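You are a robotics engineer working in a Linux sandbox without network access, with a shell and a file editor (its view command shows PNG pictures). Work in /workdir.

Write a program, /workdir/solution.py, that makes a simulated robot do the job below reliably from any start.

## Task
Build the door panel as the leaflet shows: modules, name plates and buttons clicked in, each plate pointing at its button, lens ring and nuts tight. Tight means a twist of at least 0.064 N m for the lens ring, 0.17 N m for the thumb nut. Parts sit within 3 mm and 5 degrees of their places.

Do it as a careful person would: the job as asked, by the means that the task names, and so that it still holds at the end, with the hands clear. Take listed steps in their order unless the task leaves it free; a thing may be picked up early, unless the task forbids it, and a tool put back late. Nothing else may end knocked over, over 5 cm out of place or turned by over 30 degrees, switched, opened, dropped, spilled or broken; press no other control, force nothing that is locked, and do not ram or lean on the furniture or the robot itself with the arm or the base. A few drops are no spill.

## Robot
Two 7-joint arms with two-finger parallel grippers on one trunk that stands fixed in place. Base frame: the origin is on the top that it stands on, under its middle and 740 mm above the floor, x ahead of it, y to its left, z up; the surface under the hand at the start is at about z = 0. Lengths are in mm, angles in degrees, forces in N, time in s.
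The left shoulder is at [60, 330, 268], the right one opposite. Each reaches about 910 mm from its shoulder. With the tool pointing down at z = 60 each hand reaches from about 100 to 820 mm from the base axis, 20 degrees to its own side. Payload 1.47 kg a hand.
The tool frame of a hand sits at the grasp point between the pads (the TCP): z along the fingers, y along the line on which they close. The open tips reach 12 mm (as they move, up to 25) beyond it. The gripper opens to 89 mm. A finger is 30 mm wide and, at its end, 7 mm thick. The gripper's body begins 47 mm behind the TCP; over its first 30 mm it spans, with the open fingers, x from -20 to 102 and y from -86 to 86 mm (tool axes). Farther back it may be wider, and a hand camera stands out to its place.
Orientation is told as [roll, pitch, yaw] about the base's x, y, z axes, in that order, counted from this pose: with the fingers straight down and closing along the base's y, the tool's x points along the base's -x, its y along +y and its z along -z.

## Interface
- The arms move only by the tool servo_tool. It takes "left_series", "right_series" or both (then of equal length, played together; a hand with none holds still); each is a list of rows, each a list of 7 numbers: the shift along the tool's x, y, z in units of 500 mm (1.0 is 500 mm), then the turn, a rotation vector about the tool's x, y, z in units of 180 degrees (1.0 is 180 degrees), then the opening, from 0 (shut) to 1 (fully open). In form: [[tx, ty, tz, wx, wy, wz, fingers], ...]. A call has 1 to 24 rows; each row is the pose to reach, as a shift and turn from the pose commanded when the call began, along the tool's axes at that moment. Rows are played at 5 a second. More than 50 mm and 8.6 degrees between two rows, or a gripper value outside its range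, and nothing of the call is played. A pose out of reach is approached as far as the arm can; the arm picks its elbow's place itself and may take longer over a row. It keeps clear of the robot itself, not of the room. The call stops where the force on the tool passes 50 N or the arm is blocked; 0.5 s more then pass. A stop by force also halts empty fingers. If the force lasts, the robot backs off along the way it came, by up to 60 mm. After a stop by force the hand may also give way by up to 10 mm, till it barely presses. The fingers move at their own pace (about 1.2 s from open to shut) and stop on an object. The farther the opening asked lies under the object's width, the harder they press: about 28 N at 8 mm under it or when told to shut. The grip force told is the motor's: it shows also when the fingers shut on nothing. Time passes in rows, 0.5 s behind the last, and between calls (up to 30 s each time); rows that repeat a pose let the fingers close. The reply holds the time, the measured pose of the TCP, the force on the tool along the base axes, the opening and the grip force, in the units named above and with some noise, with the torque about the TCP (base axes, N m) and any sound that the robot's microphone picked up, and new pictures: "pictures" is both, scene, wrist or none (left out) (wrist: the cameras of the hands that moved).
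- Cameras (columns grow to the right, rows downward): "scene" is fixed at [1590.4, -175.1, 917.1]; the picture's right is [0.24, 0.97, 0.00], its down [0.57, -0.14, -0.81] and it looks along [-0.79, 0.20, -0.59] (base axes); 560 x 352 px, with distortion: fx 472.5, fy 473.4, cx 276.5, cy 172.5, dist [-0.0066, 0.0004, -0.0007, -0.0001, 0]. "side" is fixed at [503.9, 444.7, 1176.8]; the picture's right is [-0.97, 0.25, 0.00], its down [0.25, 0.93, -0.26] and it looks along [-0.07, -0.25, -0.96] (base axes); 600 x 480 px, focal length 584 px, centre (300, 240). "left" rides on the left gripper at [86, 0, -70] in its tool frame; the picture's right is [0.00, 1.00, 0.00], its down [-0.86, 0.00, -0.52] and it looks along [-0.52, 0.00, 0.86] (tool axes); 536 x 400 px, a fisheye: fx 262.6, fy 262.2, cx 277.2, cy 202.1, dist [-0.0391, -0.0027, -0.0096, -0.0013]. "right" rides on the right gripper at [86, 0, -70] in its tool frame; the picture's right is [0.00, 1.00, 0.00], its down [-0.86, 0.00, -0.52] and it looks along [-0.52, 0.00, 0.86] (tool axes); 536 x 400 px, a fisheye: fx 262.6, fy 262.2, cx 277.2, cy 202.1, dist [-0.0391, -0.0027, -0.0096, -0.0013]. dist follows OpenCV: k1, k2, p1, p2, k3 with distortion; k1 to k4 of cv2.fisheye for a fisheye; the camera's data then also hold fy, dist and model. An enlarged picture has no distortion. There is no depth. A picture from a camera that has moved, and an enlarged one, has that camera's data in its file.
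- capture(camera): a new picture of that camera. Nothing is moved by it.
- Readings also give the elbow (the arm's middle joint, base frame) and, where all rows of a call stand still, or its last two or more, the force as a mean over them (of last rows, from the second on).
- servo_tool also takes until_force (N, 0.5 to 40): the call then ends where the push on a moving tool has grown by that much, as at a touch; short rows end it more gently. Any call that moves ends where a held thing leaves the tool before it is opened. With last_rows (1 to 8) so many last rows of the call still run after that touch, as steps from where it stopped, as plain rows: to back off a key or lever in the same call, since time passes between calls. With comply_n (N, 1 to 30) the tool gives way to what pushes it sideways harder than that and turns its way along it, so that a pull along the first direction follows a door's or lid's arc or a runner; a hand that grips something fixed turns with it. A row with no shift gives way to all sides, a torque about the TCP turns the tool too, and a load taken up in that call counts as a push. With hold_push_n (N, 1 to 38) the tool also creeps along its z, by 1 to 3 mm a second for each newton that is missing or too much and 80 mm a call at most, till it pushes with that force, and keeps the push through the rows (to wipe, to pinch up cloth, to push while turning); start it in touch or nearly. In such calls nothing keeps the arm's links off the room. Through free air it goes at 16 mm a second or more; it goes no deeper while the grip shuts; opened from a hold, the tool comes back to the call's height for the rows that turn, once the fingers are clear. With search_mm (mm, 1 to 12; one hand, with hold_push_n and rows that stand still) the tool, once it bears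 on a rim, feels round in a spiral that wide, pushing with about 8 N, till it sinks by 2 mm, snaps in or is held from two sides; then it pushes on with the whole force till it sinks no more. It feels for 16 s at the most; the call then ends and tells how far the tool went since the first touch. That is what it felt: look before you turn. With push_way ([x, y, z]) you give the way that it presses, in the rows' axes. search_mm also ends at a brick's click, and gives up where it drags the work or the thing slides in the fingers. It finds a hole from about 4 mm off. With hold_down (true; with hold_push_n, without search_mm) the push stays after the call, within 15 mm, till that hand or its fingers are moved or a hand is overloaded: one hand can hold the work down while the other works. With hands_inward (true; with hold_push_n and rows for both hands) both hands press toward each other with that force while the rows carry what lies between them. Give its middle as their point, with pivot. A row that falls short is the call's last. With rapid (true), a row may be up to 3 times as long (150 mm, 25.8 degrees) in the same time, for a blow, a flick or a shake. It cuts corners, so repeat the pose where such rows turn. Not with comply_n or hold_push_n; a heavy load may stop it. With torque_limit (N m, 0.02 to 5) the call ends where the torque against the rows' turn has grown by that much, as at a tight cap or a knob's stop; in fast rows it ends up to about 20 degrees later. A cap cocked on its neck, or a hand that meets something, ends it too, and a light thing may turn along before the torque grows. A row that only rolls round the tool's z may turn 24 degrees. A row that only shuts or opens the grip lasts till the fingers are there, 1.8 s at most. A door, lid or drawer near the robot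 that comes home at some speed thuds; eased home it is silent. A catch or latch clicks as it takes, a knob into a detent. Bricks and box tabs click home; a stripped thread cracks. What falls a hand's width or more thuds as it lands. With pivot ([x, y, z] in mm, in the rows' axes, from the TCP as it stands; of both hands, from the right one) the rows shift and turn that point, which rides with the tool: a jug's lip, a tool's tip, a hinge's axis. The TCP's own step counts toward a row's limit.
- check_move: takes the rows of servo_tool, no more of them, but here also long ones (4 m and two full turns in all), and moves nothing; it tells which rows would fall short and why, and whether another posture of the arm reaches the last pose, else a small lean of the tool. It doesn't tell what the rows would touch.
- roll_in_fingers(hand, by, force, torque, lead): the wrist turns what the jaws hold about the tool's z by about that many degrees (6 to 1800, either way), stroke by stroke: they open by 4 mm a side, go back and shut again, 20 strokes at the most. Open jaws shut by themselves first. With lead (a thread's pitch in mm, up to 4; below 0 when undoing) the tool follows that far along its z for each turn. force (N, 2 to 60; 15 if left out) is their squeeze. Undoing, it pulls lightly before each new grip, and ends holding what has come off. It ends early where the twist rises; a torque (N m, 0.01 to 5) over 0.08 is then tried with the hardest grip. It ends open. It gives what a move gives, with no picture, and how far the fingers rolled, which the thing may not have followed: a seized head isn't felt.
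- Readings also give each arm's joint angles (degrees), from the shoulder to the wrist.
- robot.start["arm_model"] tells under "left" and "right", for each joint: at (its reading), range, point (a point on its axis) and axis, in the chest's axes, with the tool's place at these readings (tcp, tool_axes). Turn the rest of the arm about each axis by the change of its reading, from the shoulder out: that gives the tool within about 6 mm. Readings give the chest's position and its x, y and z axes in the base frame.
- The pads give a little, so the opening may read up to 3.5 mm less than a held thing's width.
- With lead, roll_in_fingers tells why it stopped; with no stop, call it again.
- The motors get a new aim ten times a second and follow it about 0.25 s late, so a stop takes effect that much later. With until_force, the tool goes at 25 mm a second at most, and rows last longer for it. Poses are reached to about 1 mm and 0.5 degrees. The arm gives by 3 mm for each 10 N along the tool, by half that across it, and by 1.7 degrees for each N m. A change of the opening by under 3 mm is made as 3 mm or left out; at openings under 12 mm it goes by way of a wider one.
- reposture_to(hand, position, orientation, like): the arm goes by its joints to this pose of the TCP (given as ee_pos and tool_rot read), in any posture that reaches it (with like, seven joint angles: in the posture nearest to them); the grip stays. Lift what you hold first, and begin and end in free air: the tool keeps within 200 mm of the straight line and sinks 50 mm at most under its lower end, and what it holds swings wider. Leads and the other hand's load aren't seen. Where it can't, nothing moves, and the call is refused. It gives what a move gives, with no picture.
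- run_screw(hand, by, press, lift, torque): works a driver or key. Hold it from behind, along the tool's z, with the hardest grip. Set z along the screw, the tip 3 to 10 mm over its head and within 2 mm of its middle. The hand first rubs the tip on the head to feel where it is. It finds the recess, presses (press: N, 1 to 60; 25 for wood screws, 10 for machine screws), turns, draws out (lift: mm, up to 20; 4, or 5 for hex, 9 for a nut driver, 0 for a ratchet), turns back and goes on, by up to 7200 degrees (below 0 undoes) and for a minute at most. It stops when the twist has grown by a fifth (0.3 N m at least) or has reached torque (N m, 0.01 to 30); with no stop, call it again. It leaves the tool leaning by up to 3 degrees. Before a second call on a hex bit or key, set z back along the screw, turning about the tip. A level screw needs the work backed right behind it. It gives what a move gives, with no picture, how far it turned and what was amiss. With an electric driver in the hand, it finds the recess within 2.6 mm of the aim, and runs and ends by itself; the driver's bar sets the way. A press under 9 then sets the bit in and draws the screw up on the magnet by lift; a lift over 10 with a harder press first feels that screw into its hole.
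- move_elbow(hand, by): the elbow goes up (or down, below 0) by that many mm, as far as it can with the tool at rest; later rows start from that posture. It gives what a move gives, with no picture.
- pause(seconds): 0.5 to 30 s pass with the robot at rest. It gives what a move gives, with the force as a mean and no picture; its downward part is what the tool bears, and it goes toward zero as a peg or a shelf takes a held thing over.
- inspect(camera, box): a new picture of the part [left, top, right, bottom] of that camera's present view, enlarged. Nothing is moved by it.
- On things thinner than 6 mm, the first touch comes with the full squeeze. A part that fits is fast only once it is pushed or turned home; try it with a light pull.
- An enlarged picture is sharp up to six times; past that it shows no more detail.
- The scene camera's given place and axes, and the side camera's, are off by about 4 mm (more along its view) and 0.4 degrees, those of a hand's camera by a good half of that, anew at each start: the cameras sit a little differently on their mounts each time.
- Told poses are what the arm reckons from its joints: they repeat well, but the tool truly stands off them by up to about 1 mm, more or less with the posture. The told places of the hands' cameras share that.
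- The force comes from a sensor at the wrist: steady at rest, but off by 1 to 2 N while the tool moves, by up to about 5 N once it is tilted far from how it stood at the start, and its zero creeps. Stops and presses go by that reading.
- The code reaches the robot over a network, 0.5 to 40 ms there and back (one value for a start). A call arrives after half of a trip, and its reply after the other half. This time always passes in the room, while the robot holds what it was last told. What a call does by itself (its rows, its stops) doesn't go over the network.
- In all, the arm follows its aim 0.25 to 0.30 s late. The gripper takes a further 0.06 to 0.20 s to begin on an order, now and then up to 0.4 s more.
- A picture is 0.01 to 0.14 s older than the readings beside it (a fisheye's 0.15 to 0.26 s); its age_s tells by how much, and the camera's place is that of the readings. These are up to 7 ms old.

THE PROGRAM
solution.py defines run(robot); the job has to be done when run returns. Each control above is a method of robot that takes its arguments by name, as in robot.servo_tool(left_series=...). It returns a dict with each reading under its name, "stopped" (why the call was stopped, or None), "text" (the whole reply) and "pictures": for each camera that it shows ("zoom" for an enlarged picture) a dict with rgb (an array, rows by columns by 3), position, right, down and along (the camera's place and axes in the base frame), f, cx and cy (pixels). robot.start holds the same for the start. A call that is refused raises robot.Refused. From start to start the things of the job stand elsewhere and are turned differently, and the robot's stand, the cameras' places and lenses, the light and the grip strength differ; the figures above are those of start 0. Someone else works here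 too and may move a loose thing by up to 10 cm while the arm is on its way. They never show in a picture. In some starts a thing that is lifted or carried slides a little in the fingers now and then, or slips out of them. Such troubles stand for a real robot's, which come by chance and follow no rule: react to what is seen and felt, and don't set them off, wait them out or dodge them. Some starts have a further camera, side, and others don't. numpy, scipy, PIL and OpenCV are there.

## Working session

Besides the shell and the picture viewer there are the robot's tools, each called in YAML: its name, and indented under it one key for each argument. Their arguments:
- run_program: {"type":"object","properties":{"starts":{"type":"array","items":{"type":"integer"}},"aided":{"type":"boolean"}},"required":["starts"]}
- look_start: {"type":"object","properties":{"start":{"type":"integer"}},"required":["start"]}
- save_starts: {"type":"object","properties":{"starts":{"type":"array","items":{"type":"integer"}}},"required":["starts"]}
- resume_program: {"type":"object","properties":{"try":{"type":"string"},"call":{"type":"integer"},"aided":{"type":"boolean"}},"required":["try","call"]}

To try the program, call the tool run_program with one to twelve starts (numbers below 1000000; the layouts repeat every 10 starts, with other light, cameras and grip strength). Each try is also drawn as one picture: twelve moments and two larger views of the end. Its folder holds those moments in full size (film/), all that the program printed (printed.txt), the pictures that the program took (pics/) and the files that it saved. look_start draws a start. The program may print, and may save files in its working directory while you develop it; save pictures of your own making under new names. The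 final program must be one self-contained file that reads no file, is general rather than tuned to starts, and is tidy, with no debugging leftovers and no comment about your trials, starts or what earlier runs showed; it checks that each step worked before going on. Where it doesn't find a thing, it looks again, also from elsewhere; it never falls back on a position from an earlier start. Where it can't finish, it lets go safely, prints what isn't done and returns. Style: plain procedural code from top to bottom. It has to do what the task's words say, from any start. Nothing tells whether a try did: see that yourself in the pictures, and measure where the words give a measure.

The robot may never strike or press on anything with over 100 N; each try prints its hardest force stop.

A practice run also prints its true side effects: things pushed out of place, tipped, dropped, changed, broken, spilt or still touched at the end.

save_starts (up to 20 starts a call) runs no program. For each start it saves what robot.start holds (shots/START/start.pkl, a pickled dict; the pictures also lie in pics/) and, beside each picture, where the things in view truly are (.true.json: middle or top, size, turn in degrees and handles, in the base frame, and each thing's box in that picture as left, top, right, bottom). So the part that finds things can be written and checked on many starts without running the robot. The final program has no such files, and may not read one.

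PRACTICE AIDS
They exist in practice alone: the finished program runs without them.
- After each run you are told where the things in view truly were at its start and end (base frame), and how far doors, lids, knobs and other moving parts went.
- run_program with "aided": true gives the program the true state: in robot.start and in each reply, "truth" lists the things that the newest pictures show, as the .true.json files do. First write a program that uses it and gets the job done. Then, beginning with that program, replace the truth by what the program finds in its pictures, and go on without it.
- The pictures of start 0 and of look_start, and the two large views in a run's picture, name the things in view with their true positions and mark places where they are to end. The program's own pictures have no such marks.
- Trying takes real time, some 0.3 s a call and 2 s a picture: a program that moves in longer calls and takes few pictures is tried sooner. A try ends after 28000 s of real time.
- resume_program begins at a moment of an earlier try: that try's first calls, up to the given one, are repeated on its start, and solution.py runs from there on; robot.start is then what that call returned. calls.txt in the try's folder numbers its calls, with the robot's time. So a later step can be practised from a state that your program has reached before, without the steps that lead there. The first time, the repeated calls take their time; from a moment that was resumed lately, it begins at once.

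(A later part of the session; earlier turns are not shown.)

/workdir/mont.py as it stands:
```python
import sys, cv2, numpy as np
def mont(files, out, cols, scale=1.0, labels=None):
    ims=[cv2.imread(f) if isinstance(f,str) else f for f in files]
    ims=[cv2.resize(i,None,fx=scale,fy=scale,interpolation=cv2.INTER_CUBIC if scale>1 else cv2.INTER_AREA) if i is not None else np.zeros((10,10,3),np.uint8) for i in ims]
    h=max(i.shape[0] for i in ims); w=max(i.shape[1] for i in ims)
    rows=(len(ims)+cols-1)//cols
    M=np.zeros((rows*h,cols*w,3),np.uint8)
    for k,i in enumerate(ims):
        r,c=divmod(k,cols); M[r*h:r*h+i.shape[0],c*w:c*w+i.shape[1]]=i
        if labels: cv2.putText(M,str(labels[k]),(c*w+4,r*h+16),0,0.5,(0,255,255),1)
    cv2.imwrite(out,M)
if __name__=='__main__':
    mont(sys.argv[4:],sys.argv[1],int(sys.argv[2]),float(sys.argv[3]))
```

```bash
cd /workdir && cat lg.py && ./lg.py runs/036_start99 600 700 | cut -c1-260 | head -80; ls runs/036_start99 runs/036_start99/pics | head -40
```

```text
#!/usr/bin/env python3
# ./lg.py RUN_DIR [t0 [t1]] : compact log; with times, all notes in that span
import sys,re
L=[l.rstrip() for l in open(sys.argv[1]+'/printed.txt') if l.strip()]; a=[float(x) for x in sys.argv[2:]]+[1e9]; t=0; ref=0; out=[]
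for l in L:
    m=re.match(r'\s+(\d+) (\D+?) (-?[\d.]+) d\[(.*?)\]',l) or re.search(r' t=(\d+)',l)
    if m: t=float(m[1])
    if len(a)>1 and not a[0]<=t<=a[1]: continue
    if l.startswith('   refused'):
        ref+=1
        if ref==1: out.append(l[:125])
        continue
    if ref>1: out.append(f'   (+{ref-1} refused)')
    ref=0
    if len(a)==1 and m and m.lastindex==4:
        d=[float(x) for x in m[4].split()]; k=m[2]; v=float(m[3]); lat=(d[0]**2+d[1]**2)**.5
        if k=='confirm' and v>.4 and lat<2.5 or k=='grip' and abs(v)<2.5 or k=='in hand' and v>.33 and lat<1.3 and abs(d[2])<1.5 or k=='panel' and v>.15 or k=='seated' and v>.3 and lat<1 or k=='touch' or k=='press' and 'limit' not in l or k=='roll' and 'TIGHT' not in l: continue
        if k=='search': out[-1]+=' +S' if 'it sank' in l else ' +S?'+l[l.find('d['):][:16]; continue
        if k=='roll': out[-1]+=' R'+re.search(r'rolled: (\S+)',l)[1]; continue
        if k=='press': out[-1]+=' LIM'+re.search(r'limit at (\d+)',l)[1]; continue
    out.append(re.sub(r' real=\d+| tip\[.*?\]','',re.sub(r'(?<=\S) +',' ',l))[:170])
print('\n'.join(out[:150]))
   601 roll 0.00 d[ 0.4 0.3 -3. ] r[ 0.2 0.6 43.5] fingers rolled: 1.0 | strokes: 2 | stopped: TIGHT F[0.1, 0.7, -0.2]
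   604 panel 0.44 d[ 0.7 -0. 0.1] r[ 0. 0. -0.]
   604 seated 0.54 d[-0. 0. -0.1] r[ 0.1 -0.2 -0. ]
white plate t=604 right c5.5 w30 A[ 83 318 35 15 -2 -99] B[ 40 454 75 -15 -1 95]
   608 confirm 0.50 d[0.1 0.5 0. ] r[ 0. 0. -0.3]
   615 grip -0.10 d[-0.1 -0.4 -0.3] r[ 0.3 0.1 -0.1]
   623 in hand 0.46 d[ 0. -0. -0.1] r[-0. -0.3 0. ]
   623 panel 0.53 d[0.6 0.7 0.4] r[-0. 0. 0.]
   629 touch 0.00 d[-0.1 -0.2 -0.1] r[-0.2 -0.3 0.1] row 8 : TOUCH F[-0.3, -0.2, -0.5]
   634 panel 0.66 d[0.4 0.5 0.2] r[-0. -0. -0.1]
   634 seated 0.48 d[ 0. 0.1 -0.3] r[-0.1 0.2 0.1]
   636 press 0.00 d[ 0.6 -1.2 0.1] r[-0. 0.1 0.1] F[-0.2, -0.3, -0.6]
   637 press 0.00 d[ 0.6 -1.3 0.3] r[-0.2 0.1 0.1] F[-0.3, -0.5, 5.2]
   638 press 0.00 d[ 0.6 -1.4 0.4] r[-0.5 0.2 0.1] F[-0.1, 1.0, 9.4]
   639 press 0.00 d[ 0.5 -1.5 0.4] r[-0.7 0.1 0.1] F[-0.7, 0.1, 14.8]
   640 press 0.00 d[ 0.6 -1.6 0.4] r[-1. 0.1 0.1] F[0.5, 0.2, 19.1]
   641 press 0.00 d[ 0.5 -1.7 0.5] r[-1.1 0.1 0.1] F[-0.6, -0.8, 24.4]
   642 press 0.00 d[ 0.5 -1.8 0.5] r[-1.5 0.1 0.1] F[-0.9, 0.3, 28.6]
   643 press 0.00 d[ 0.6 -1.9 0.2] r[-1.8 0.1 0.1] F[0.2, 0.5, 32.9]
   644 press 0.00 d[ 0.7 -1.9 0.3] r[-2. 0.1 0.1] F[-0.5, -0.6, 38.5]
   645 press 0.00 d[ 0.6 -2. 0.3] r[-2.1 0.1 0.1] F[0.4, -0.1, 39.6]
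   646 press 0.00 d[ 0.7 -2.1 0.3] r[-2.3 0.1 0.1] F[0.3, -0.3, 43.2]
   647 press 0.00 d[ 0.6 -2.2 0.3] r[-2.5 0.1 0.1] F[0.3, 1.4, 44.1]
   648 press 0.00 d[ 0.6 -2.2 0.4] r[-2.5 0.1 0.1] F[-0.7, 0.7, 46.5]
!! STOP 648.5 servo_tool {} stops so far: 1, the hardest at 61 N | stopped in row 2 (right hand): the force on the tool passed its limit at 61 N (the readings are from af
white plate: the white plate did not click in
   656 panel 0.72 d[0.6 0.3 0.4] r[-0. 0. -0.1]
   656 seated 0.46 d[0.1 0.1 0.6] r[-0.3 0.3 0. ]
   659 panel 0.59 d[0.2 0.1 0.3] r[-0. 0. -0.1]
   659 seated 0.30 d[-0. -0.1 1.7] r[ 0.3 0. -0. ]
   661 press 0.00 d[-1.8 -0.5 -2.2] r[ 0.1 -0.1 0.1] F[0.2, 0.7, -0.3]
   662 press 0.00 d[-2.1 -0.7 0.3] r[0.1 0. 0.1] F[0.1, 0.5, 1.5]
   663 press 0.00 d[-2.6 -0.7 0.3] r[0.1 0.1 0.1] F[-0.9, -0.9, 7.9]
   664 press 0.00 d[-2.8 -0.7 0.3] r[0.2 0.3 0.1] F[-0.3, 0.8, 12.2]
   665 press 0.00 d[-3. -0.6 0.1] r[0.1 0.5 0.1] F[0.8, 1.1, 16.5]
   666 press 0.00 d[-3. -0.6 0.1] r[0.1 0.6 0.1] F[0.1, 0.2, 21.8]
   667 press 0.00 d[-3. -0.6 0.1] r[0.1 0.7 0.1] F[0.3, 0.0, 25.0]
   668 press 0.00 d[-3.1 -0.6 0.2] r[0.2 1. 0.1] F[-0.4, 0.7, 31.5]
   669 press 0.00 d[-3.1 -0.6 0.2] r[0.2 1.1 0.1] F[-0.5, 0.5, 34.6]
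   670 press 0.00 d[-3.3 -0.6 0.1] r[0.1 1.3 0.1] F[0.1, 0.3, 39.2]
   671 press 0.00 d[-3.3 -0.6 0.2] r[0.1 1.3 0.1] F[-1.3, -1.0, 43.5]
   672 press 0.00 d[-3.4 -0.7 0.2] r[0.1 1.5 0.1] F[0.3, -0.2, 45.9]
   673 press 0.00 d[-3.4 -0.6 0.2] r[0.2 1.6 0.1] F[-1.4, 0.4, 48.0]
!! STOP 673.6 servo_tool {} stops so far: 2, the hardest at 61 N | stopped in row 3 (right hand): the force on the tool passed its limit at 50 N (the readings are from af
white plate: the right hand was stopped in row 3 (right hand): the force on the tool passed its limit at 50 N (the readings are from after the stop); the commanded pose i
   679 panel 0.73 d[ 0.7 0.2 -0. ] r[-0. 0. -0.2]
   679 seated 0.48 d[0.1 0.2 0.5] r[-0.3 0.3 0. ]
   682 panel 0.61 d[ 0.4 -0.2 0.7] r[-0. 0. -0.1]
   682 seated 0.35 d[-0.1 -0.1 1.7] r[0. 0.1 0. ]
   684 press 0.00 d[-1.3 0.4 -1.9] r[-0.2 -0.3 -0.1] F[0.2, 0.8, -0.6]
   685 press 0.00 d[-1.7 0.6 0.2] r[-0.2 -0.1 -0.1] F[0.5, 0.5, 2.3]
   686 press 0.00 d[-1.8 0.6 0.2] r[ 0. 0. -0.1] F[-0.2, 1.2, 6.3]
   687 press 0.00 d[-1.8 0.7 0.3] r[ 0. 0.1 -0.1] F[-1.0, 0.2, 11.7]
   688 press 0.00 d[-1.9 0.7 0.3] r[ 0.2 0.3 -0.1] F[0.2, 0.4, 16.3]
   689 press 0.00 d[-1.9 0.8 0.4] r[ 0.2 0.4 -0.1] F[-0.5, -0.5, 21.5]
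   690 press 0.00 d[-1.9 0.8 0.4] r[ 0.4 0.6 -0.1] F[0.8, 0.0, 26.0]
   691 press 0.00 d[-2.1 0.9 0.4] r[ 0.5 0.7 -0.1] F[-0.6, 0.2, 31.1]
   692 press 0.00 d[-2.1 1. 0.4] r[ 0.7 0.8 -0.1] F[0.4, 0.4, 35.5]
   693 press 0.00 d[-2.1 1. 0.4] r[ 0.8 0.9 -0.1] F[-0.3, -0.7, 40.7]
   694 press 0.00 d[-2.2 1.2 0.3] r[ 0.9 0.9 -0.1] F[0.4, -0.6, 42.7]
   695 press 0.00 d[-2.3 1.1 0.3] r[ 1. 1. -0.1] F[0.4, -0.8, 45.9]
   696 press 0.00 d[-2.3 1.2 0.3] r[ 1.1 1.2 -0.1] F[0.4, 0.7, 46.8]
!! STOP 696.7 servo_tool {} stops so far: 3, the hardest at 61 N | stopped in row 2 (right hand): the force on the tool passed its limit at 51 N (the readings are from af
white plate: the white plate did not click in
runs/036_start99:
calls.txt
checks.pkl
film
film.png
pics
printed.txt
shots.pkl
solution.py
things.pkl

runs/036_start99/pics:
000_left.json
000_left.png
000_right.json
000_right.png
000_scene.json
000_scene.png
000_side.json
000_side.png
010_zoom.json
010_zoom.png
014_zoom.json
014_zoom.png
017_zoom.json
017_zoom.png
020_zoom.json
020_zoom.png
024_zoom.json
024_zoom.png
027_zoom.json
027_zoom.png
030_zoom.json
030_zoom.png
034_zoom.json
034_zoom.png
043_zoom.json
043_zoom.png
046_zoom.json
046_zoom.png
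```

```bash
cd /workdir && cat x/dbg.py x/full.py build.sh shot.py res.py; cat src/f_move.py | sed -n 1,110p
```

```text
# ================= development only
import pickle, time
SHOTS = []
T0 = time.time()
_make_view = make_view
def make_view(picture, hand, T, g):
    v = _make_view(picture, hand, T, g)
    import inspect as _i
    tag = "<".join(f.function for f in _i.stack()[2:5])
    SHOTS.append(dict(picture, rgb=cv2.imencode('.png', picture['rgb'])[1], tag=tag, hand=hand, pose=(T[:3, 3], T[:3, :3]), gap=g, mount=MOUNT[hand].copy(), joints=STATE[hand + "_joint angles"],
                      time=STATE["time"], things=[(t["name"], t["kind"], t["pose"].copy(), t["hand"]) for t in THINGS]))
    v["index"] = len(SHOTS) - 1
    return v
def dump():
    pickle.dump(SHOTS, open('shots.pkl', 'wb'))
    pickle.dump(([(t["name"], t["kind"], t["pose"]) for t in THINGS], MOUNT), open('things.pkl', 'wb'))
np.set_printoptions(suppress=True, linewidth=200)
_order = order
def order(control, **arguments):
    r = _order(control, **arguments)
    if r["stopped"] and not any(k in str(r["stopped"]) for k in ("as much as was asked", "left the tool", "it sank", "rose to the torque")): print("!! STOP", STATE["time"], control, {k: v for k, v in arguments.items() if "series" not in k}, extra(r)[:300], STATE["left_wrist_force"], STATE["right_wrist_force"])
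    if "leant" in r["text"]: print("!! LEANT", control, extra(r), STATE["left_joint angles"], STATE["right_joint angles"])
    return r
def extra(r): return " | ".join(l for l in r["text"].split("\n") if l and not l.startswith(("left_", "right_", "time", "chest", "left joints", "right joints")))
def st(h, tag=""):
    r = STATE
    print(f"{tag} t={r['time']} real={time.time()-T0:.0f} p={r[h+'_ee_pos']} rpy={r[h+'_tool_rot']} F={r[h+'_wrist_force']} T={r[h+'_ft_torque']} gap={r[h+'_finger_gap']} q={r[h+'_joint angles']}", extra(r))
def show(T): return f"{T[:3,3].round(2)} yaw {heading(T[:3,0]):.2f} tilt {angle_between(T[:3,2],UP):.2f}"

_in_reach = in_reach
def in_reach(hand, poses):
    ok = _in_reach(hand, poses)
    if not ok:
        q = joints_of(hand)
        for T in poses: q = solve(hand, T[None], q, np.ones(7), 4)[0]
        t = STATE["text"]; print("   refused:", hand, len(poses), t[t.find("(row"):][:85].replace("\n", " "), joints_of(hand)[0].round(), q[0].round(), polar(hand, poses[-1]).round())
    return ok

_reposture = reposture
def reposture(h, T, q):
    q0 = joints_of(h)[0]
    try: _reposture(h, T, q)
    except Trouble: print("   reposture REFUSED", h, q0.round()[:3], q.round()[:3], bool(held(h)), T[2, 3].round()); raise
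    if np.abs(joints_of(h)[0] - q).max() > 15: print("   reposture off", h, q0.round()[:3], q.round()[:3], joints_of(h)[0].round()[:3], bool(held(h)))
def note(tag, thing, value, T):
    h = thing["hand"] or ""
    print(f"   {STATE['time']:.0f} {tag} {value:.2f} d{T[:3,3].round(1)} r{turn_of(T).round(1)}", brief() if tag in ("touch", "search", "press", "roll") else "")
def brief():
    t = extra(STATE)
    for a, b in (("the force on the tool changed by as much as was asked", "TOUCH"), ("stopped in ", ""), ("the twist at the wrist rose to the torque asked for", "TIGHT")): t = t.replace(a, b)
    import re
    return re.sub(r"hardest press of base[^|]*\|?|the (left|right) tool went |stops so far[^|]*\|?|; the commanded[^|]*|\((left|right) hand\)", "", t)[:130] + f" F{max((STATE[h + '_wrist_force'] for h in HANDS), key=length)}"
def say(p):
    h = p["hand"]; A, B = p["start"] @ p["hold"], p["goal"] @ p["hold"]
    print(f"{p['thing']['name']} t={STATE['time']:.0f} real={time.time()-T0:.0f} {h} c{p['cost']:.1f} w{p['width']} tip{apply(p['hold'], (0, 0, tip_reach(p['width']))).round(1)} A{polar(h, A).round().astype(int)} B{polar(h, B).round().astype(int)}")

CHECKS = []
def checkpoint(tag):
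    CHECKS.append(dict(tag=tag, time=STATE["time"], things=[{k: v for k, v in t.items() if k != "form"} for t in THINGS], mount=dict(MOUNT), arm=ARM, opening=dict(OPENING),
                       lens={h: dict(l, rgb=l["rgb"].shape) for h, l in LENS.items()}))
    CHECKS[-1] = pickle.loads(pickle.dumps(CHECKS[-1])); pickle.dump(CHECKS, open('checks.pkl', 'wb'))
def restore(robot, c):
    STATE.update(robot.start, robot=robot, clicks=0, rounds=1); ARM.update(c["arm"]); MOUNT.update(c["mount"]); OPENING.update(c["opening"])
    LENS.update({h: dict(l, rgb=np.zeros(l["rgb"], np.uint8)) for h, l in c["lens"].items()})
    THINGS[:] = [dict(dict(tried=[]), **t, form=SHAPES[t["kind"]]) for t in c["things"]]
    for h in HANDS:
        home = from_polar(h, PARKED[h][0]); ARM[h].update(home=home, parked=posture(h, home[None], PARKED[h][1])[0])
    order("pause", seconds=0.5)
_install = install
def install(name, *a):
    checkpoint(name); return _install(name, *a)

_run = run
def run(robot):
    try: _run(robot)
    finally:
        dump(); print(" " * 3000); print("end", STATE["time"], "real", round(time.time() - T0), "done", sum(t["done"] for t in THINGS))
#!/bin/bash
# ./build.sh            -> final solution.py (development hooks stripped)
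# ./build.sh x/foo.py   -> src + experiment files
if [ $# -eq 0 ]; then cat src/*.py | grep -v -E '^\s*(note|say|checkpoint)\(' > solution.py; else cat src/*.py "$@" > solution.py; fi
#!/usr/bin/env python3
# ./shot.py RUN t0 t1 [tagpart] : montage of the shots in that span, with known things drawn
import sys,cv2,pickle,numpy as np
S=pickle.load(open(sys.argv[1]+'/shots.pkl','rb')); spans=[a.split(':') for a in sys.argv[2:]]
c=[(i,s) for i,s in enumerate(S) if any(float(a[0])<=s['time']<=float(a[1]) and (len(a)<3 or a[2] in s['tag']) for a in spans)][:12]
print([(i,s['tag'].split('<')[0],s['hand'][0],round(s['time'])) for i,s in c]); w=400 if len(c)>6 else 500; n=4 if len(c)>6 else 3
ims=[cv2.putText(cv2.resize(cv2.imdecode(s['rgb'],1)[...,::-1],(w,w)).copy(),f"{i} {s['time']:.0f}",(5,20),0,.7,(0,0,255),2) for i,s in c]
ims+=[ims[0]*0]*(-len(ims)%n); cv2.imwrite('v/a.png',np.vstack([np.hstack(ims[k:k+n]) for k in range(0,len(ims),n)]))
#!/usr/bin/env python3
# ./res.py RUN_DIR            lists checkpoints;   ./res.py RUN_DIR K [x/exp.py]   builds solution.py that resumes there
import sys,pickle,base64,os,zlib
d=sys.argv[1]; C=pickle.load(open(d+'/checks.pkl','rb')); calls=[l.split() for l in open(d+'/calls.txt') if l.split()[0].isdigit()]
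num=lambda c:max([int(l[0]) for l in calls if float(l[1])<=c['time']+.01] or [0])
if len(sys.argv)<3:
    print(' | '.join(f"{k} {c['tag']} call {num(c)}" for k,c in enumerate(C))); sys.exit()
c=C[int(sys.argv[2])]
open('x/res.py','w').write(f"""
import base64, zlib
CHECK = pickle.loads(zlib.decompress(base64.b64decode({base64.b64encode(zlib.compress(pickle.dumps(c)))!r})))
def begin(robot): restore(robot, CHECK)
def look_around(): return []
""")
os.system('./build.sh x/dbg.py x/res.py '+' '.join(sys.argv[3:])+' x/full.py'); print(c['tag'],'call',num(c))


# ---------------------------------------------------------------- moving and taking pictures

STATE = {}
OPENING = {}
LENS = {}
FULL_GAP, PARTS_TOP = 88.8, 45.0


def order(control, **arguments):
    try:
        reply = getattr(STATE["robot"], control)(**arguments)
    except STATE["robot"].Refused as refusal:
        raise Trouble(f"{control} was refused: {refusal}")
    STATE.update(reply, clicks=STATE["clicks"] + ("snap" in reply["text"]))
    return reply


def tool(hand):
    turn = Rotation.from_euler("xyz", STATE[hand + "_tool_rot"], degrees=True).as_rotvec()
    return pose(STATE[hand + "_ee_pos"], np.degrees(turn)) @ DOWN


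def gap(hand):
    return STATE[hand + "_finger_gap"]


def force_on(hand):
    return vec(*STATE[hand + "_wrist_force"])


def joints_of(hand):
    return np.array([STATE[hand + "_joint angles"]])


def series(hand, poses):
    steps = inverse(tool(hand)) @ np.array(poses)
    turns, fingers = turn_of(steps), np.full(len(steps), np.clip(OPENING[hand] / FULL_GAP, 0, 1))
    for before, turn in zip(turns, turns[1:]):
        if length(turn - before) > 180:
            turn -= 360 * unit(turn)
    return {hand + "_series": np.c_[steps[:, :3, 3] / 500, turns / 180, fingers].tolist()}


def play(hand, poses, **options):
    """Plays tool poses as rows of one call, and keeps track of what the hand holds."""
    reply = order("servo_tool", **series(hand, poses), **options)
    thing = held(hand)
    if thing:
        thing["pose"] = tool(hand) @ inverse(thing["hold"])
        if gap(hand) < thing["width"] - min(5, thing["width"] / 2):
            thing.update(hand=None, lost=True)
            raise Trouble(f"the {thing['name']} slipped out of the fingers")
    return reply


def set_fingers(hand, opening):
    OPENING[hand] = opening
    return play(hand, [tool(hand)])


def follow(hand, poses):
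    """Goes through poses in free air."""
    poses = list(poses)
    for _ in range(len(poses) // 22 + 4):
        stop = play(hand, poses[:22])["stopped"]
        if stop and "left the tool" not in stop:
            raise Trouble(f"the {hand} hand was {stop}")
        apart = [length(T[:3, 3] - tool(hand)[:3, 3]) + 5 * length(turn_of(T @ inverse(tool(hand)))) for T in poses[:22]]
        poses = poses[np.argmin(apart) if stop else 22:]
        if not poses:
            return
    raise Trouble(f"the {hand} hand keeps stopping")


def line(A, B, step, angle=7):
    """Poses on the straight way from A to B."""
    shift, turn = B[:3, 3] - A[:3, 3], turn_of(B @ inverse(A))
    count = int(max(length(shift) / step, length(turn) / angle)) + 1
    return [pose(shift * k / count) @ turned_about(A, A[:3, 3], turn * k / count) for k in range(1, count + 1)]


def glide(hand, T, step=30):
    follow(hand, line(tool(hand), T, step) + [T])


def settle(hand, T, tolerance):
    """Takes up what is left between the tool and its aim."""
    for _ in range(3):
        if length(tool(hand)[:3, 3] - T[:3, 3]) < tolerance and length(turn_of(T @ inverse(tool(hand)))) < tolerance:
            break
        glide(hand, T)


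def touch(hand, T, force, step=5):
    """Goes straight toward T, and tells whether the tool met something on the way."""
    for _ in range(3):
        stop = play(hand, line(tool(hand), T, step)[:24], until_force=force)["stopped"]
        if not stop or "left the tool" not in stop:
            break
    return bool(stop)


def reposture(hand, T, joints):
    """Takes the arm by its joints to this tool pose, in this posture."""
    angles = Rotation.from_matrix((T @ DOWN)[:3, :3]).as_euler("xyz", degrees=True)
    order("reposture_to", hand=hand, position=T[:3, 3].tolist(), orientation=angles.tolist(), like=joints.tolist())
```

```bash
cd /workdir && ./shot.py runs/036_start99 605:660 && grep -n "snap" runs/036_start99/printed.txt | cut -c1-200 | tail; ./lg.py runs/036_start96 560 900 | grep -A14 "plate t" | cut -c1-170 | head -60
```

```text
[(79, 'confirm', 'r', 608), (80, 'measure', 'r', 623), (81, 'seat_view', 'r', 623), (82, 'seat_view', 'r', 634), (83, 'study', 'r', 654), (84, 'study', 'r', 656), (85, 'seat_view', 'r', 659)]
28:   400 press 1.00 d[-0.7  2.5 -0.7] r[ 1.  -0.  -0.1] heard: snap F[1.1, 0.7, 11.9]
42:   437 press 1.00 d[-0.3  2.  -1.1] r[0.7 0.1 0.3] heard: snap F[0.8, 0.5, 12.0]
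61:   498 press 1.00 d[-0.  -2.8 -0.2] r[-1.  -0.1 -0.1] heard: snap F[2.6, 3.1, 12.2]
yellow plate t=606 right c0.8 w18 A[ 66 431 43 0 0 -21] B[ 45 455 74 0 0 0]
   608 confirm 0.52 d[-0.7 -0.3 0. ] r[0. 0. 0.2]
   613 grip 0.00 d[-0.2 -0.6 0.4] r[-0.3 0.2 -0.1]
   617 in hand 0.49 d[-0.1 -0. -0. ] r[ 0. -0.3 -0. ]
   617 panel 0.57 d[-0.4 0. 0.7] r[ 0. 0. -0.1]
   623 touch 0.00 d[ 0.1 -0.4 4.3] r[-0.2 0.2 0.3] row 7 : TOUCH F[0.0, -0.1, 0.8]
   632 search 0.00 d[0.1 1.5 0.5] r[-0.7 -0.3 0.9] since the first touch: [-1.0, -1.8, -4.0] | row 2 : it sank and bears again, or is held from two sides F[0.4, 1.2, 1.0]
   638 panel 0.63 d[-0.2 0.2 0.8] r[ 0. -0. -0.1]
   638 seated 0.53 d[-0.1 -0. 2.3] r[ 0.1 -0.2 0.2]
   640 press 0.00 d[-1.5 0.8 -2.6] r[ 0.2 -0.1 -0.1] F[-0.3, 0.3, 0.7]
   641 press 0.00 d[-1.9 0.6 -1.1] r[ 0.2 0.1 -0.1] F[0.5, 0.4, 3.1]
   642 press 0.00 d[-2.1 0.3 -1. ] r[ 0.1 0.3 -0. ] F[1.0, -0.5, 6.9]
   643 press 0.00 d[-2.3 0.1 -0.9] r[ 0.2 0.6 -0.1] F[0.9, 0.7, 11.4]
   644 press 0.00 d[-2.1 0.1 -0.8] r[ 0.2 0.6 -0.1] F[-0.4, -0.6, 17.0]
   645 press 0.00 d[-2.3 0.2 -0.6] r[ 0.2 1.1 -0.1] F[0.4, 0.3, 20.9]
--
green plate t=647 right c0.8 w18 A[ 74 440 43 0 0 93] B[ 49 456 74 0 0 -4]
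   652 confirm 0.58 d[-1. 0.8 0. ] r[ 0. -0. -0.3]
   657 grip 0.00 d[-0.5 0.5 -0.2] r[-0. 0. -0.]
   664 in hand 0.44 d[-0.1 0. -0. ] r[-0. -0.2 0. ]
   664 panel 0.57 d[-0.2 0. 1. ] r[ 0. -0. -0.]
   670 touch 0.00 d[ 0.6 -0.3 4.1] r[-0.1 -0.3 0.2] row 8 : TOUCH F[-0.4, 0.4, 0.8]
   679 search 0.00 d[-0.4 1.5 0. ] r[-0.1 -0.5 0.2] since the first touch: [-0.5, -1.9, -4.1] | row 2 : it sank and bears again, or is held from two sides F[0.4, 0.1, 1.5
   684 panel 0.61 d[-0.3 0.3 0.8] r[ 0. -0. -0.1]
   684 seated 0.38 d[-0.1 -0. 2.1] r[ 0. -0.3 -0.3]
   686 press 0.00 d[-1.2 0.1 -1.8] r[ 0.2 -0.1 -0.1] F[-0.3, 0.4, 0.8]
   687 press 0.00 d[-1.6 -0.4 -1.2] r[ 0.2 0.1 -0.1] F[0.3, 0.5, 2.8]
   688 press 0.00 d[-1.5 -0.4 -1.1] r[ 0.2 0.2 -0. ] F[0.1, -0.2, 7.3]
   689 press 0.00 d[-1.5 -0.2 -0.9] r[ 0.2 0.6 -0.1] F[0.0, 0.8, 11.8]
   690 press 1.00 d[-1.7 -0.3 0.3] r[ 0.3 0.6 -0.1] heard: snap F[0.3, 1.7, 15.0]
button t=691 right c0.8 w16 A[ 78 551 41 0 0 -103] B[ 40 422 72 0 0 -5]
```

View /workdir/v/a.png

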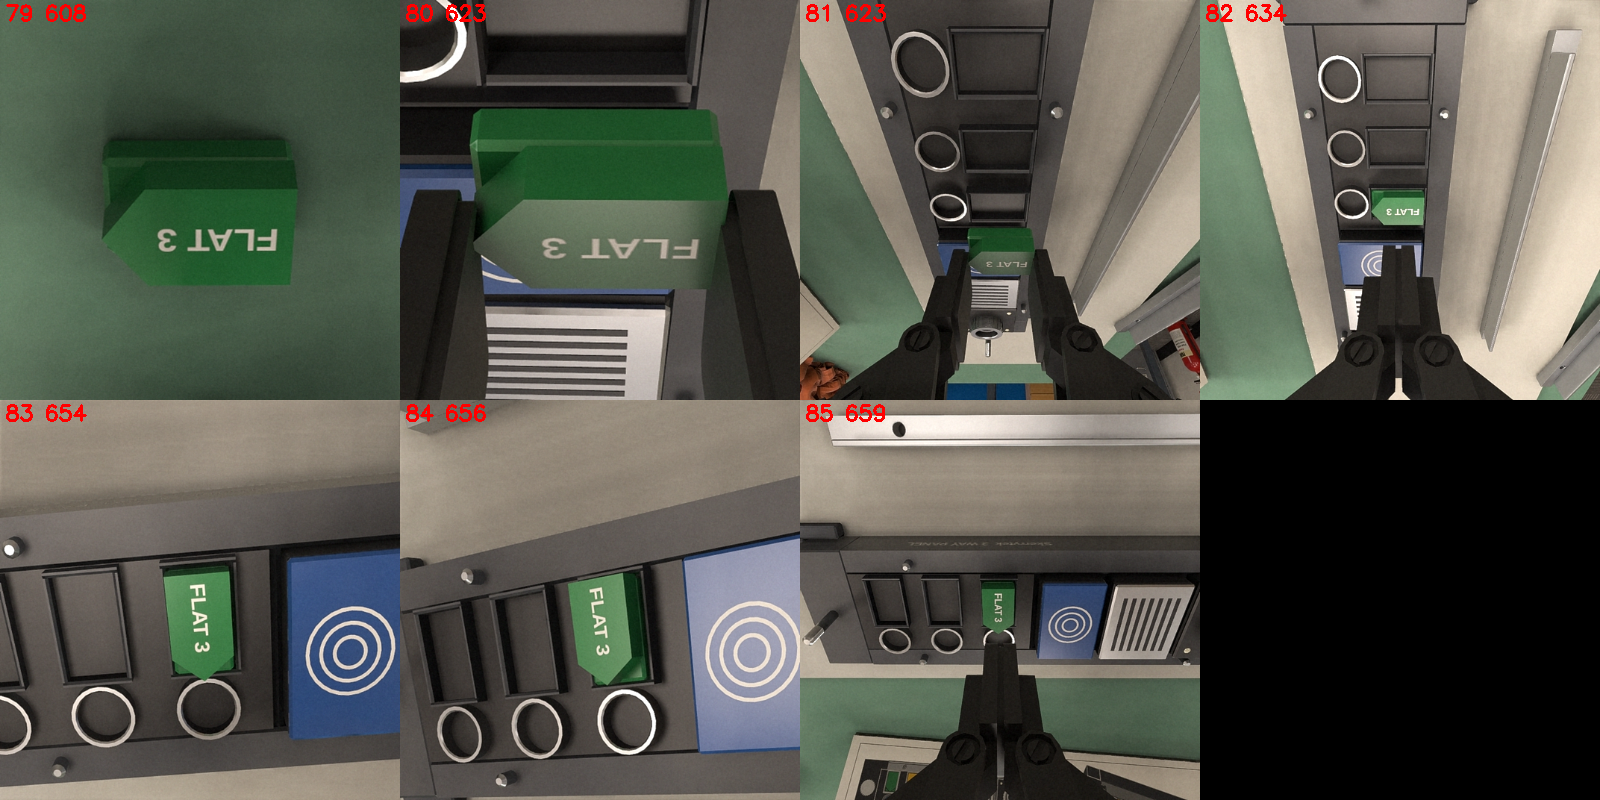

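```bash
cd /workdir && cat dev.py && cat src/c_fit.py && sed -n 110,239p src/f_move.py | grep -n "def " && ls runs | wc -l && ls runs/*/shots.pkl | wc -l
```

```text
import glob,pickle,cv2,numpy as np
from mont import mont
def lib(*names):
    g={'__name__':'sol'}
    for f in sorted(glob.glob('src/*.py')):
        if not names or f[4] in names: exec(compile(open(f).read(),f,'exec'),g)
    return type('L',(),{k:(staticmethod(v) if callable(v) else v) for k,v in g.items() if not k.startswith('__')}),g
def old_views(L,run):
    from ds import load
    V=[]
    for d in load(run):
        T=np.eye(4); T[:3,3],T[:3,:3]=d['pose']
        v=L.make_view(d,d['hand'],T,d['gap']); v['tag']=d['tag']; v['m0']=L.inverse(T)@L.pose_of_axes(*(d[k] for k in('right','down','along','position'))); V.append(v)
    for h in('left','right'):
        M=[v['m0'] for v in V if v['hand']==h]
        if M:
            T=np.mean(M,0); T[:3,:3]=L.Rotation.from_matrix(T[:3,:3]).as_matrix(); L.MOUNT[h]=T
    return V
def draw(L,view,items,s=1.0,gamma=0.75,crop=None):
    im=(255*(view['rgb'][:,:,::-1]/255.)**gamma).astype(np.uint8); im=cv2.resize(im,None,fx=s,fy=s,interpolation=cv2.INTER_CUBIC)
    allp=[]
    for form,T in items:
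        e=L.visible_edges(form,T,view)
        if not len(e): continue
        for u in (L.project(view,L.apply(T,e[:,:3]))+.5)*s-.5: cv2.circle(im,(int(u[0]*16),int(u[1]*16)),16,(0,0,255),-1,cv2.LINE_AA,4); allp.append(u)
    if crop and allp:
        c=(np.min(allp,0)+np.max(allp,0))/2; im=cv2.getRectSubPix(im,(crop,crop),tuple(map(float,c)))
    return im
def show(L,T): return f"{T[:3,3].round(2)} yaw {L.heading(T[:3,0]):.2f} tilt {L.angle_between(T[:3,2],L.UP):.2f}"
def pic_views(L,g,start,run='017'):
    import json
    d=glob.glob(f'runs/{run}_start{start}')[0]; V=[]
    S=pickle.load(open(f'shots/{start%10}/start.pkl','rb'))
    class R: pass
    R.start=S; g['begin'](R)
    for k,f in enumerate(sorted(glob.glob(d+'/pics/*_zoom.json'))[:16]):
        p=json.load(open(f)); p['rgb']=cv2.imread(f[:-4]+'png')[:,:,::-1].copy(); h='left' if k<8 else 'right'
        E=L.pose_of_axes(*(p[k] for k in('right','down','along','position')))
        V.append(L.make_view(p,h,E@L.inverse(L.MOUNT[h]),88.8))
    return V
def layout(start):
    import json
    return json.load(open('layouts.json'))[start%10]
KIND={'side':'rail','end':'block','camera':'camera','speaker':'speaker','reader':'reader','lens':'ring','white':'white plate','yellow':'yellow plate','green':'green plate','call':'button','thumb':'nut'}
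NAMES=['camera','speaker','reader','block','block','rail','rail','ring','yellow plate','green plate','white plate','nut','nut','button','button','button']
def compare(L,things,s,full=False):
    row=[]; used=[]
    for th in things:
        name,kind,T=th['name'],th['kind'],th['pose']
        if name not in NAMES: continue
        m=L.apply(T,L.SHAPES[kind]['middle'])
        near=min([x for x in layout(s) if KIND[x['name'].split()[0]]==name],key=lambda x:L.length(m-x['centre'])); d=L.length(m-near['centre'])
        tilt=L.angle_between(T[:3,2],L.UP); dy=L.wrap(L.heading(T[:3,0])-near['yaw']); per=L.PERIOD[kind]; dy=(dy+per/2)%per-per/2 if per else 0
        bad=d>3 or abs(tilt-near['tilt'])>6 or (abs(dy)>4 and near['tilt']<45)
        if near['centre'] in used: row.append('DUP')
        used.append(near['centre'])
        row.append(f"{name[:3]}:{th.get('merit',0):.2f}"+(f"[{'!!' if bad else ''}d{(m-near['centre']).round(1)} tilt{tilt:.0f}/{near['tilt']} dy{dy:.0f}]" if bad or full else ''))
    return ' '.join(row)
def run_views(L,g,d,start):
    S=pickle.load(open(f'shots/{start%10}/start.pkl','rb'))
    class R: pass
    R.start=S; g['begin'](R); V=[]
    th,M=pickle.load(open(d+'/things.pkl','rb')); L.MOUNT.update(M)
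    for p in pickle.load(open(d+'/shots.pkl','rb')):
        p['rgb']=cv2.imdecode(p['rgb'],1); T=np.eye(4); T[:3,3],T[:3,:3]=p['pose']
        v=L.make_view(p,p['hand'],T,p['gap']); v.update(tag=p['tag'],time=p['time'],joints=p['joints'],things=p['things']); V.append(v)
    return V,[dict(name=n,kind=k,pose=T) for n,k,T in th]


# ---------------------------------------------------------------- fitting shapes to pictures
# A view is an enlarged hand picture with its lens data, the tool's pose and the
# hand's name. MOUNT holds each camera's pose on its tool.

MOUNT = {}


def make_view(picture, hand, tool, gap):
    rgb = picture["rgb"].astype(np.float32)
    red, green, blue = rgb[..., 0], rgb[..., 1], rgb[..., 2]
    colour = cv2.GaussianBlur(np.dstack([(red + green + blue) / 3, 0.6 * (red - green),
                                         0.3 * (red + green) - 0.6 * blue]), (0, 0), 1.1)
    gx, gy = (cv2.Sobel(colour, cv2.CV_32F, *d, ksize=3) / 8 for d in ((1, 0), (0, 1)))
    grain = np.percentile(np.sqrt(np.sum(gx ** 2 + gy ** 2, 2))[::4, ::4], 25)
    fingers = hand_shape(round(gap), round(gap))["solids"][:2 * len(FINGER)]
    return dict(rgb=picture["rgb"], colour=colour, grain=grain, hand=hand, tool=tool, fingers=fingers, f=picture["f"],
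                centre=vec(picture["cx"], picture["cy"]))


def eye(view):
    return view["tool"] @ MOUNT[view["hand"]]


def project(view, points):
    local = apply(inverse(eye(view)), points)
    return view["centre"] + view["f"] * local[..., :2] / np.maximum(local[..., 2:], 1)


def in_picture(view, pixels, margin=3):
    return np.all((pixels > margin) & (pixels < np.array(view["rgb"].shape[1::-1]) - 1 - margin), -1)


def sample(image, pixels):
    flat = pixels.reshape(len(pixels), -1, 2).astype(np.float32)
    values = cv2.remap(image, flat, None, cv2.INTER_LINEAR, borderMode=cv2.BORDER_REPLICATE)
    return values.reshape(*pixels.shape[:-1], *image.shape[2:])


def hidden(solids, points, origin, shrink):
    """Whether the solids, shrunk a little, lie between the points and the origin."""
    result = np.zeros(len(points), bool)
    for s in solids:
        normals, offsets = s["planes"][:, :3], s["planes"][:, 3:]
        room, beyond = offsets - shrink - normals @ points.T, offsets - shrink - normals @ origin[:, None]
        share = room / (room - beyond + 1e-9)
        enter, leave = np.where(room < beyond, share, 0).max(0), np.where(room > beyond, share, 1).min(0)
        result |= np.maximum(enter, 0) < np.minimum(leave, 1)
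    return result


def seen(view, points, others=()):
    """Whether points are in the picture and not behind the fingers or other things."""
    origin = eye(view)[:3, 3]
    visible = in_picture(view, project(view, points))
    for solids, T in [(view["fingers"], view["tool"]), *((o["form"]["solids"], o["pose"]) for o in others)]:
        back = inverse(T)
        visible[visible] &= ~hidden(solids, apply(back, points[visible]), apply(back, origin), 0.3)
    return visible


def facing_edges(edges, origin, least):
    """The edge samples that lie on a face turned toward the origin, or on the contour."""
    sight = unit(origin - edges[:, :3])
    first, second = np.sum(sight * edges[:, 6:9], 1), np.sum(sight * edges[:, 9:12], 1)
    return edges[np.where(edges[:, 13] > 0, first * second < 0, np.maximum(first, second) > least)]


def visible_edges(form, T, view, others=()):
    origin = apply(inverse(T), eye(view)[:3, 3])
    edges = facing_edges(form["edges"], origin, 0.1)
    edges = edges[seen(view, apply(T, edges[:, :3]), others)]
    return edges[~hidden(form["solids"], edges[:, :3], origin, 0.5)]


def edge_profiles(edges, T, view, reach):
    """The strength (0 to 1) of the picture's edges across each edge sample, within reach mm."""
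    points = apply(T, edges[:, :3])
    pixels = project(view, points)
    along = unit(project(view, points + 0.1 * edges[:, 3:6] @ T[:3, :3].T) - pixels)
    left = np.c_[along[:, 1], -along[:, 0]]
    scale = view["f"] / np.linalg.norm(points.mean(0) - eye(view)[:3, 3])
    span = max(reach * scale, 1.2)
    offsets = np.linspace(-1, 1, 2 * int(np.clip(1.5 * span, 4, 20)) + 1) * 1.5 * span
    grid = pixels[:, None] + offsets[:, None] * left[:, None]
    slide = max(0.6 * scale, 1)
    behind, here, ahead = (sample(view["colour"], grid + k * slide * along[:, None]) for k in (-1, 0, 1))
    across = np.gradient(behind + here + ahead, axis=1) / (3 * (offsets[1] - offsets[0]))
    skew = (ahead - behind) / (2 * slide)
    strength = np.maximum(np.linalg.norm(across, axis=2) - 1.5 * np.linalg.norm(skew, axis=2) - view["grain"], 0)
    strength[edges[:, 12:13] * across[..., 0] < 0] = 0
    return points, left, offsets, span, strength


def nearest_edges(edges, T, view, reach):
    """For each edge sample, the offset in pixels to the likeliest edge and the trust in it."""
    points, left, offsets, span, strength = edge_profiles(edges, T, view, reach)
    before, here, after = strength[:, :-2], strength[:, 1:-1], strength[:, 2:]
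    trust = here / (here + 1 + 1.5 * view["grain"]) * ((here >= before) & (here > after))
    merit = trust * np.exp(-0.5 * (offsets[1:-1] / span) ** 2)
    row, best = np.arange(len(edges)), np.argmax(merit, 1)
    a, b, c = before[row, best], here[row, best], after[row, best]
    offset = offsets[1:-1][best] + (offsets[1] - offsets[0]) * 0.5 * (c - a) / np.maximum(2 * b - a - c, 1e-6)
    return points, left, offset, span, trust[row, best]


def edge_score(form, T, views, others=(), tolerance=0.6):
    """The share (0 to 1) of the shape's visible edges that the views show, less what chance would give."""
    found = total = 0.0
    for view in views:
        edges = visible_edges(form, T, view, others)
        if len(edges):
            for shift, share in ((0, 0), 1), ((3.3, 3.3), -0.25), ((3.3, -3.3), -0.25):
                _, _, offset, span, trust = nearest_edges(edges, pose(tolerance * vec(*shift, 0)) @ T, view, tolerance)
                found += share * np.sum(edges[:, 14] * trust * np.exp(-0.5 * np.minimum(offset / span, 5) ** 2))
            total += np.sum(edges[:, 14])
    return found / (total + 8)


def fit(form, start, views, slack, reaches, others=(), mount_of=None):
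    """Moves a shape from its start pose until its edges lie on those in the views.

    slack is the likely error of the start: three shifts of the shape's middle and three turns,
    along the shape's own axes. reaches are the distances searched, round by round. With mount_of,
    that hand's camera mount is fitted too.
    """
    T = start.copy()
    centre = pose(form["middle"])
    stiffness = 1 / np.r_[slack[:3], np.radians(slack[3:]), 2, 2, 2, np.radians([0.4] * 3)] ** 2
    mount_start = MOUNT[mount_of].copy() if mount_of else None
    for count, reach in enumerate(reaches):
        blocks, errors, weights = [], [], []
        if count % 3 == 0:
            visible = [visible_edges(form, T, view, others) for view in views]
        for view, edges in zip(views, visible):
            if len(edges) < 4:
                continue
            points, left, offset, span, trust = nearest_edges(edges, T, view, reach)
            E = eye(view)
            local = apply(inverse(E), points)
            pull = np.c_[left, -np.sum(left * local[:, :2], 1) / local[:, 2]]
            own = pull @ E[:3, :3].T @ T[:3, :3]
            block = np.c_[own, np.cross(edges[:, :3] - form["middle"], own), -pull, -np.cross(local, pull)]
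            blocks.append(block * np.repeat((1, view["hand"] == mount_of), 6))
            errors.append(offset * local[:, 2] / view["f"])
            weights.append(trust * edges[:, 14])
        if not blocks:
            break
        J, error, weight = np.concatenate(blocks), np.concatenate(errors), np.concatenate(weights)
        drifts = [inverse(start @ centre) @ T @ centre, inverse(mount_start) @ MOUNT[mount_of] if mount_of else pose()]
        drift = np.concatenate([np.r_[d[:3, 3], np.radians(turn_of(d))] for d in drifts])
        step = np.zeros(12)
        for width in (reach, reach / 2, reach / 3, reach / 3):
            w = weight / (1 + ((error - J @ step) / width) ** 2) ** 2 / (0.6 + reach) ** 2
            step = np.linalg.solve(J.T @ (J * w[:, None]) + np.diag(stiffness), J.T @ (w * error) - stiffness * drift)
        T = T @ centre @ pose(step[:3], np.degrees(step[3:6])) @ inverse(centre)
        if mount_of:
            MOUNT[mount_of] = MOUNT[mount_of] @ pose(step[6:9], np.degrees(step[9:]))
    return T
2:def swing(hand, stops, fine):
13:def hand_room(hand, poses):
22:def ways(hand, target):
35:def posture_costs(hand, starts, miss, poses):
51:def set_elbow(hand, poses):
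67:def in_reach(hand, poses):
72:def travel(hand, target, opening=None, alone=True):
86:def go(hand, target, opening=None, alone=True):
98:def park(hand):
108:def photo(hand, points, border=0):
121:def begin(robot):
73
55
```

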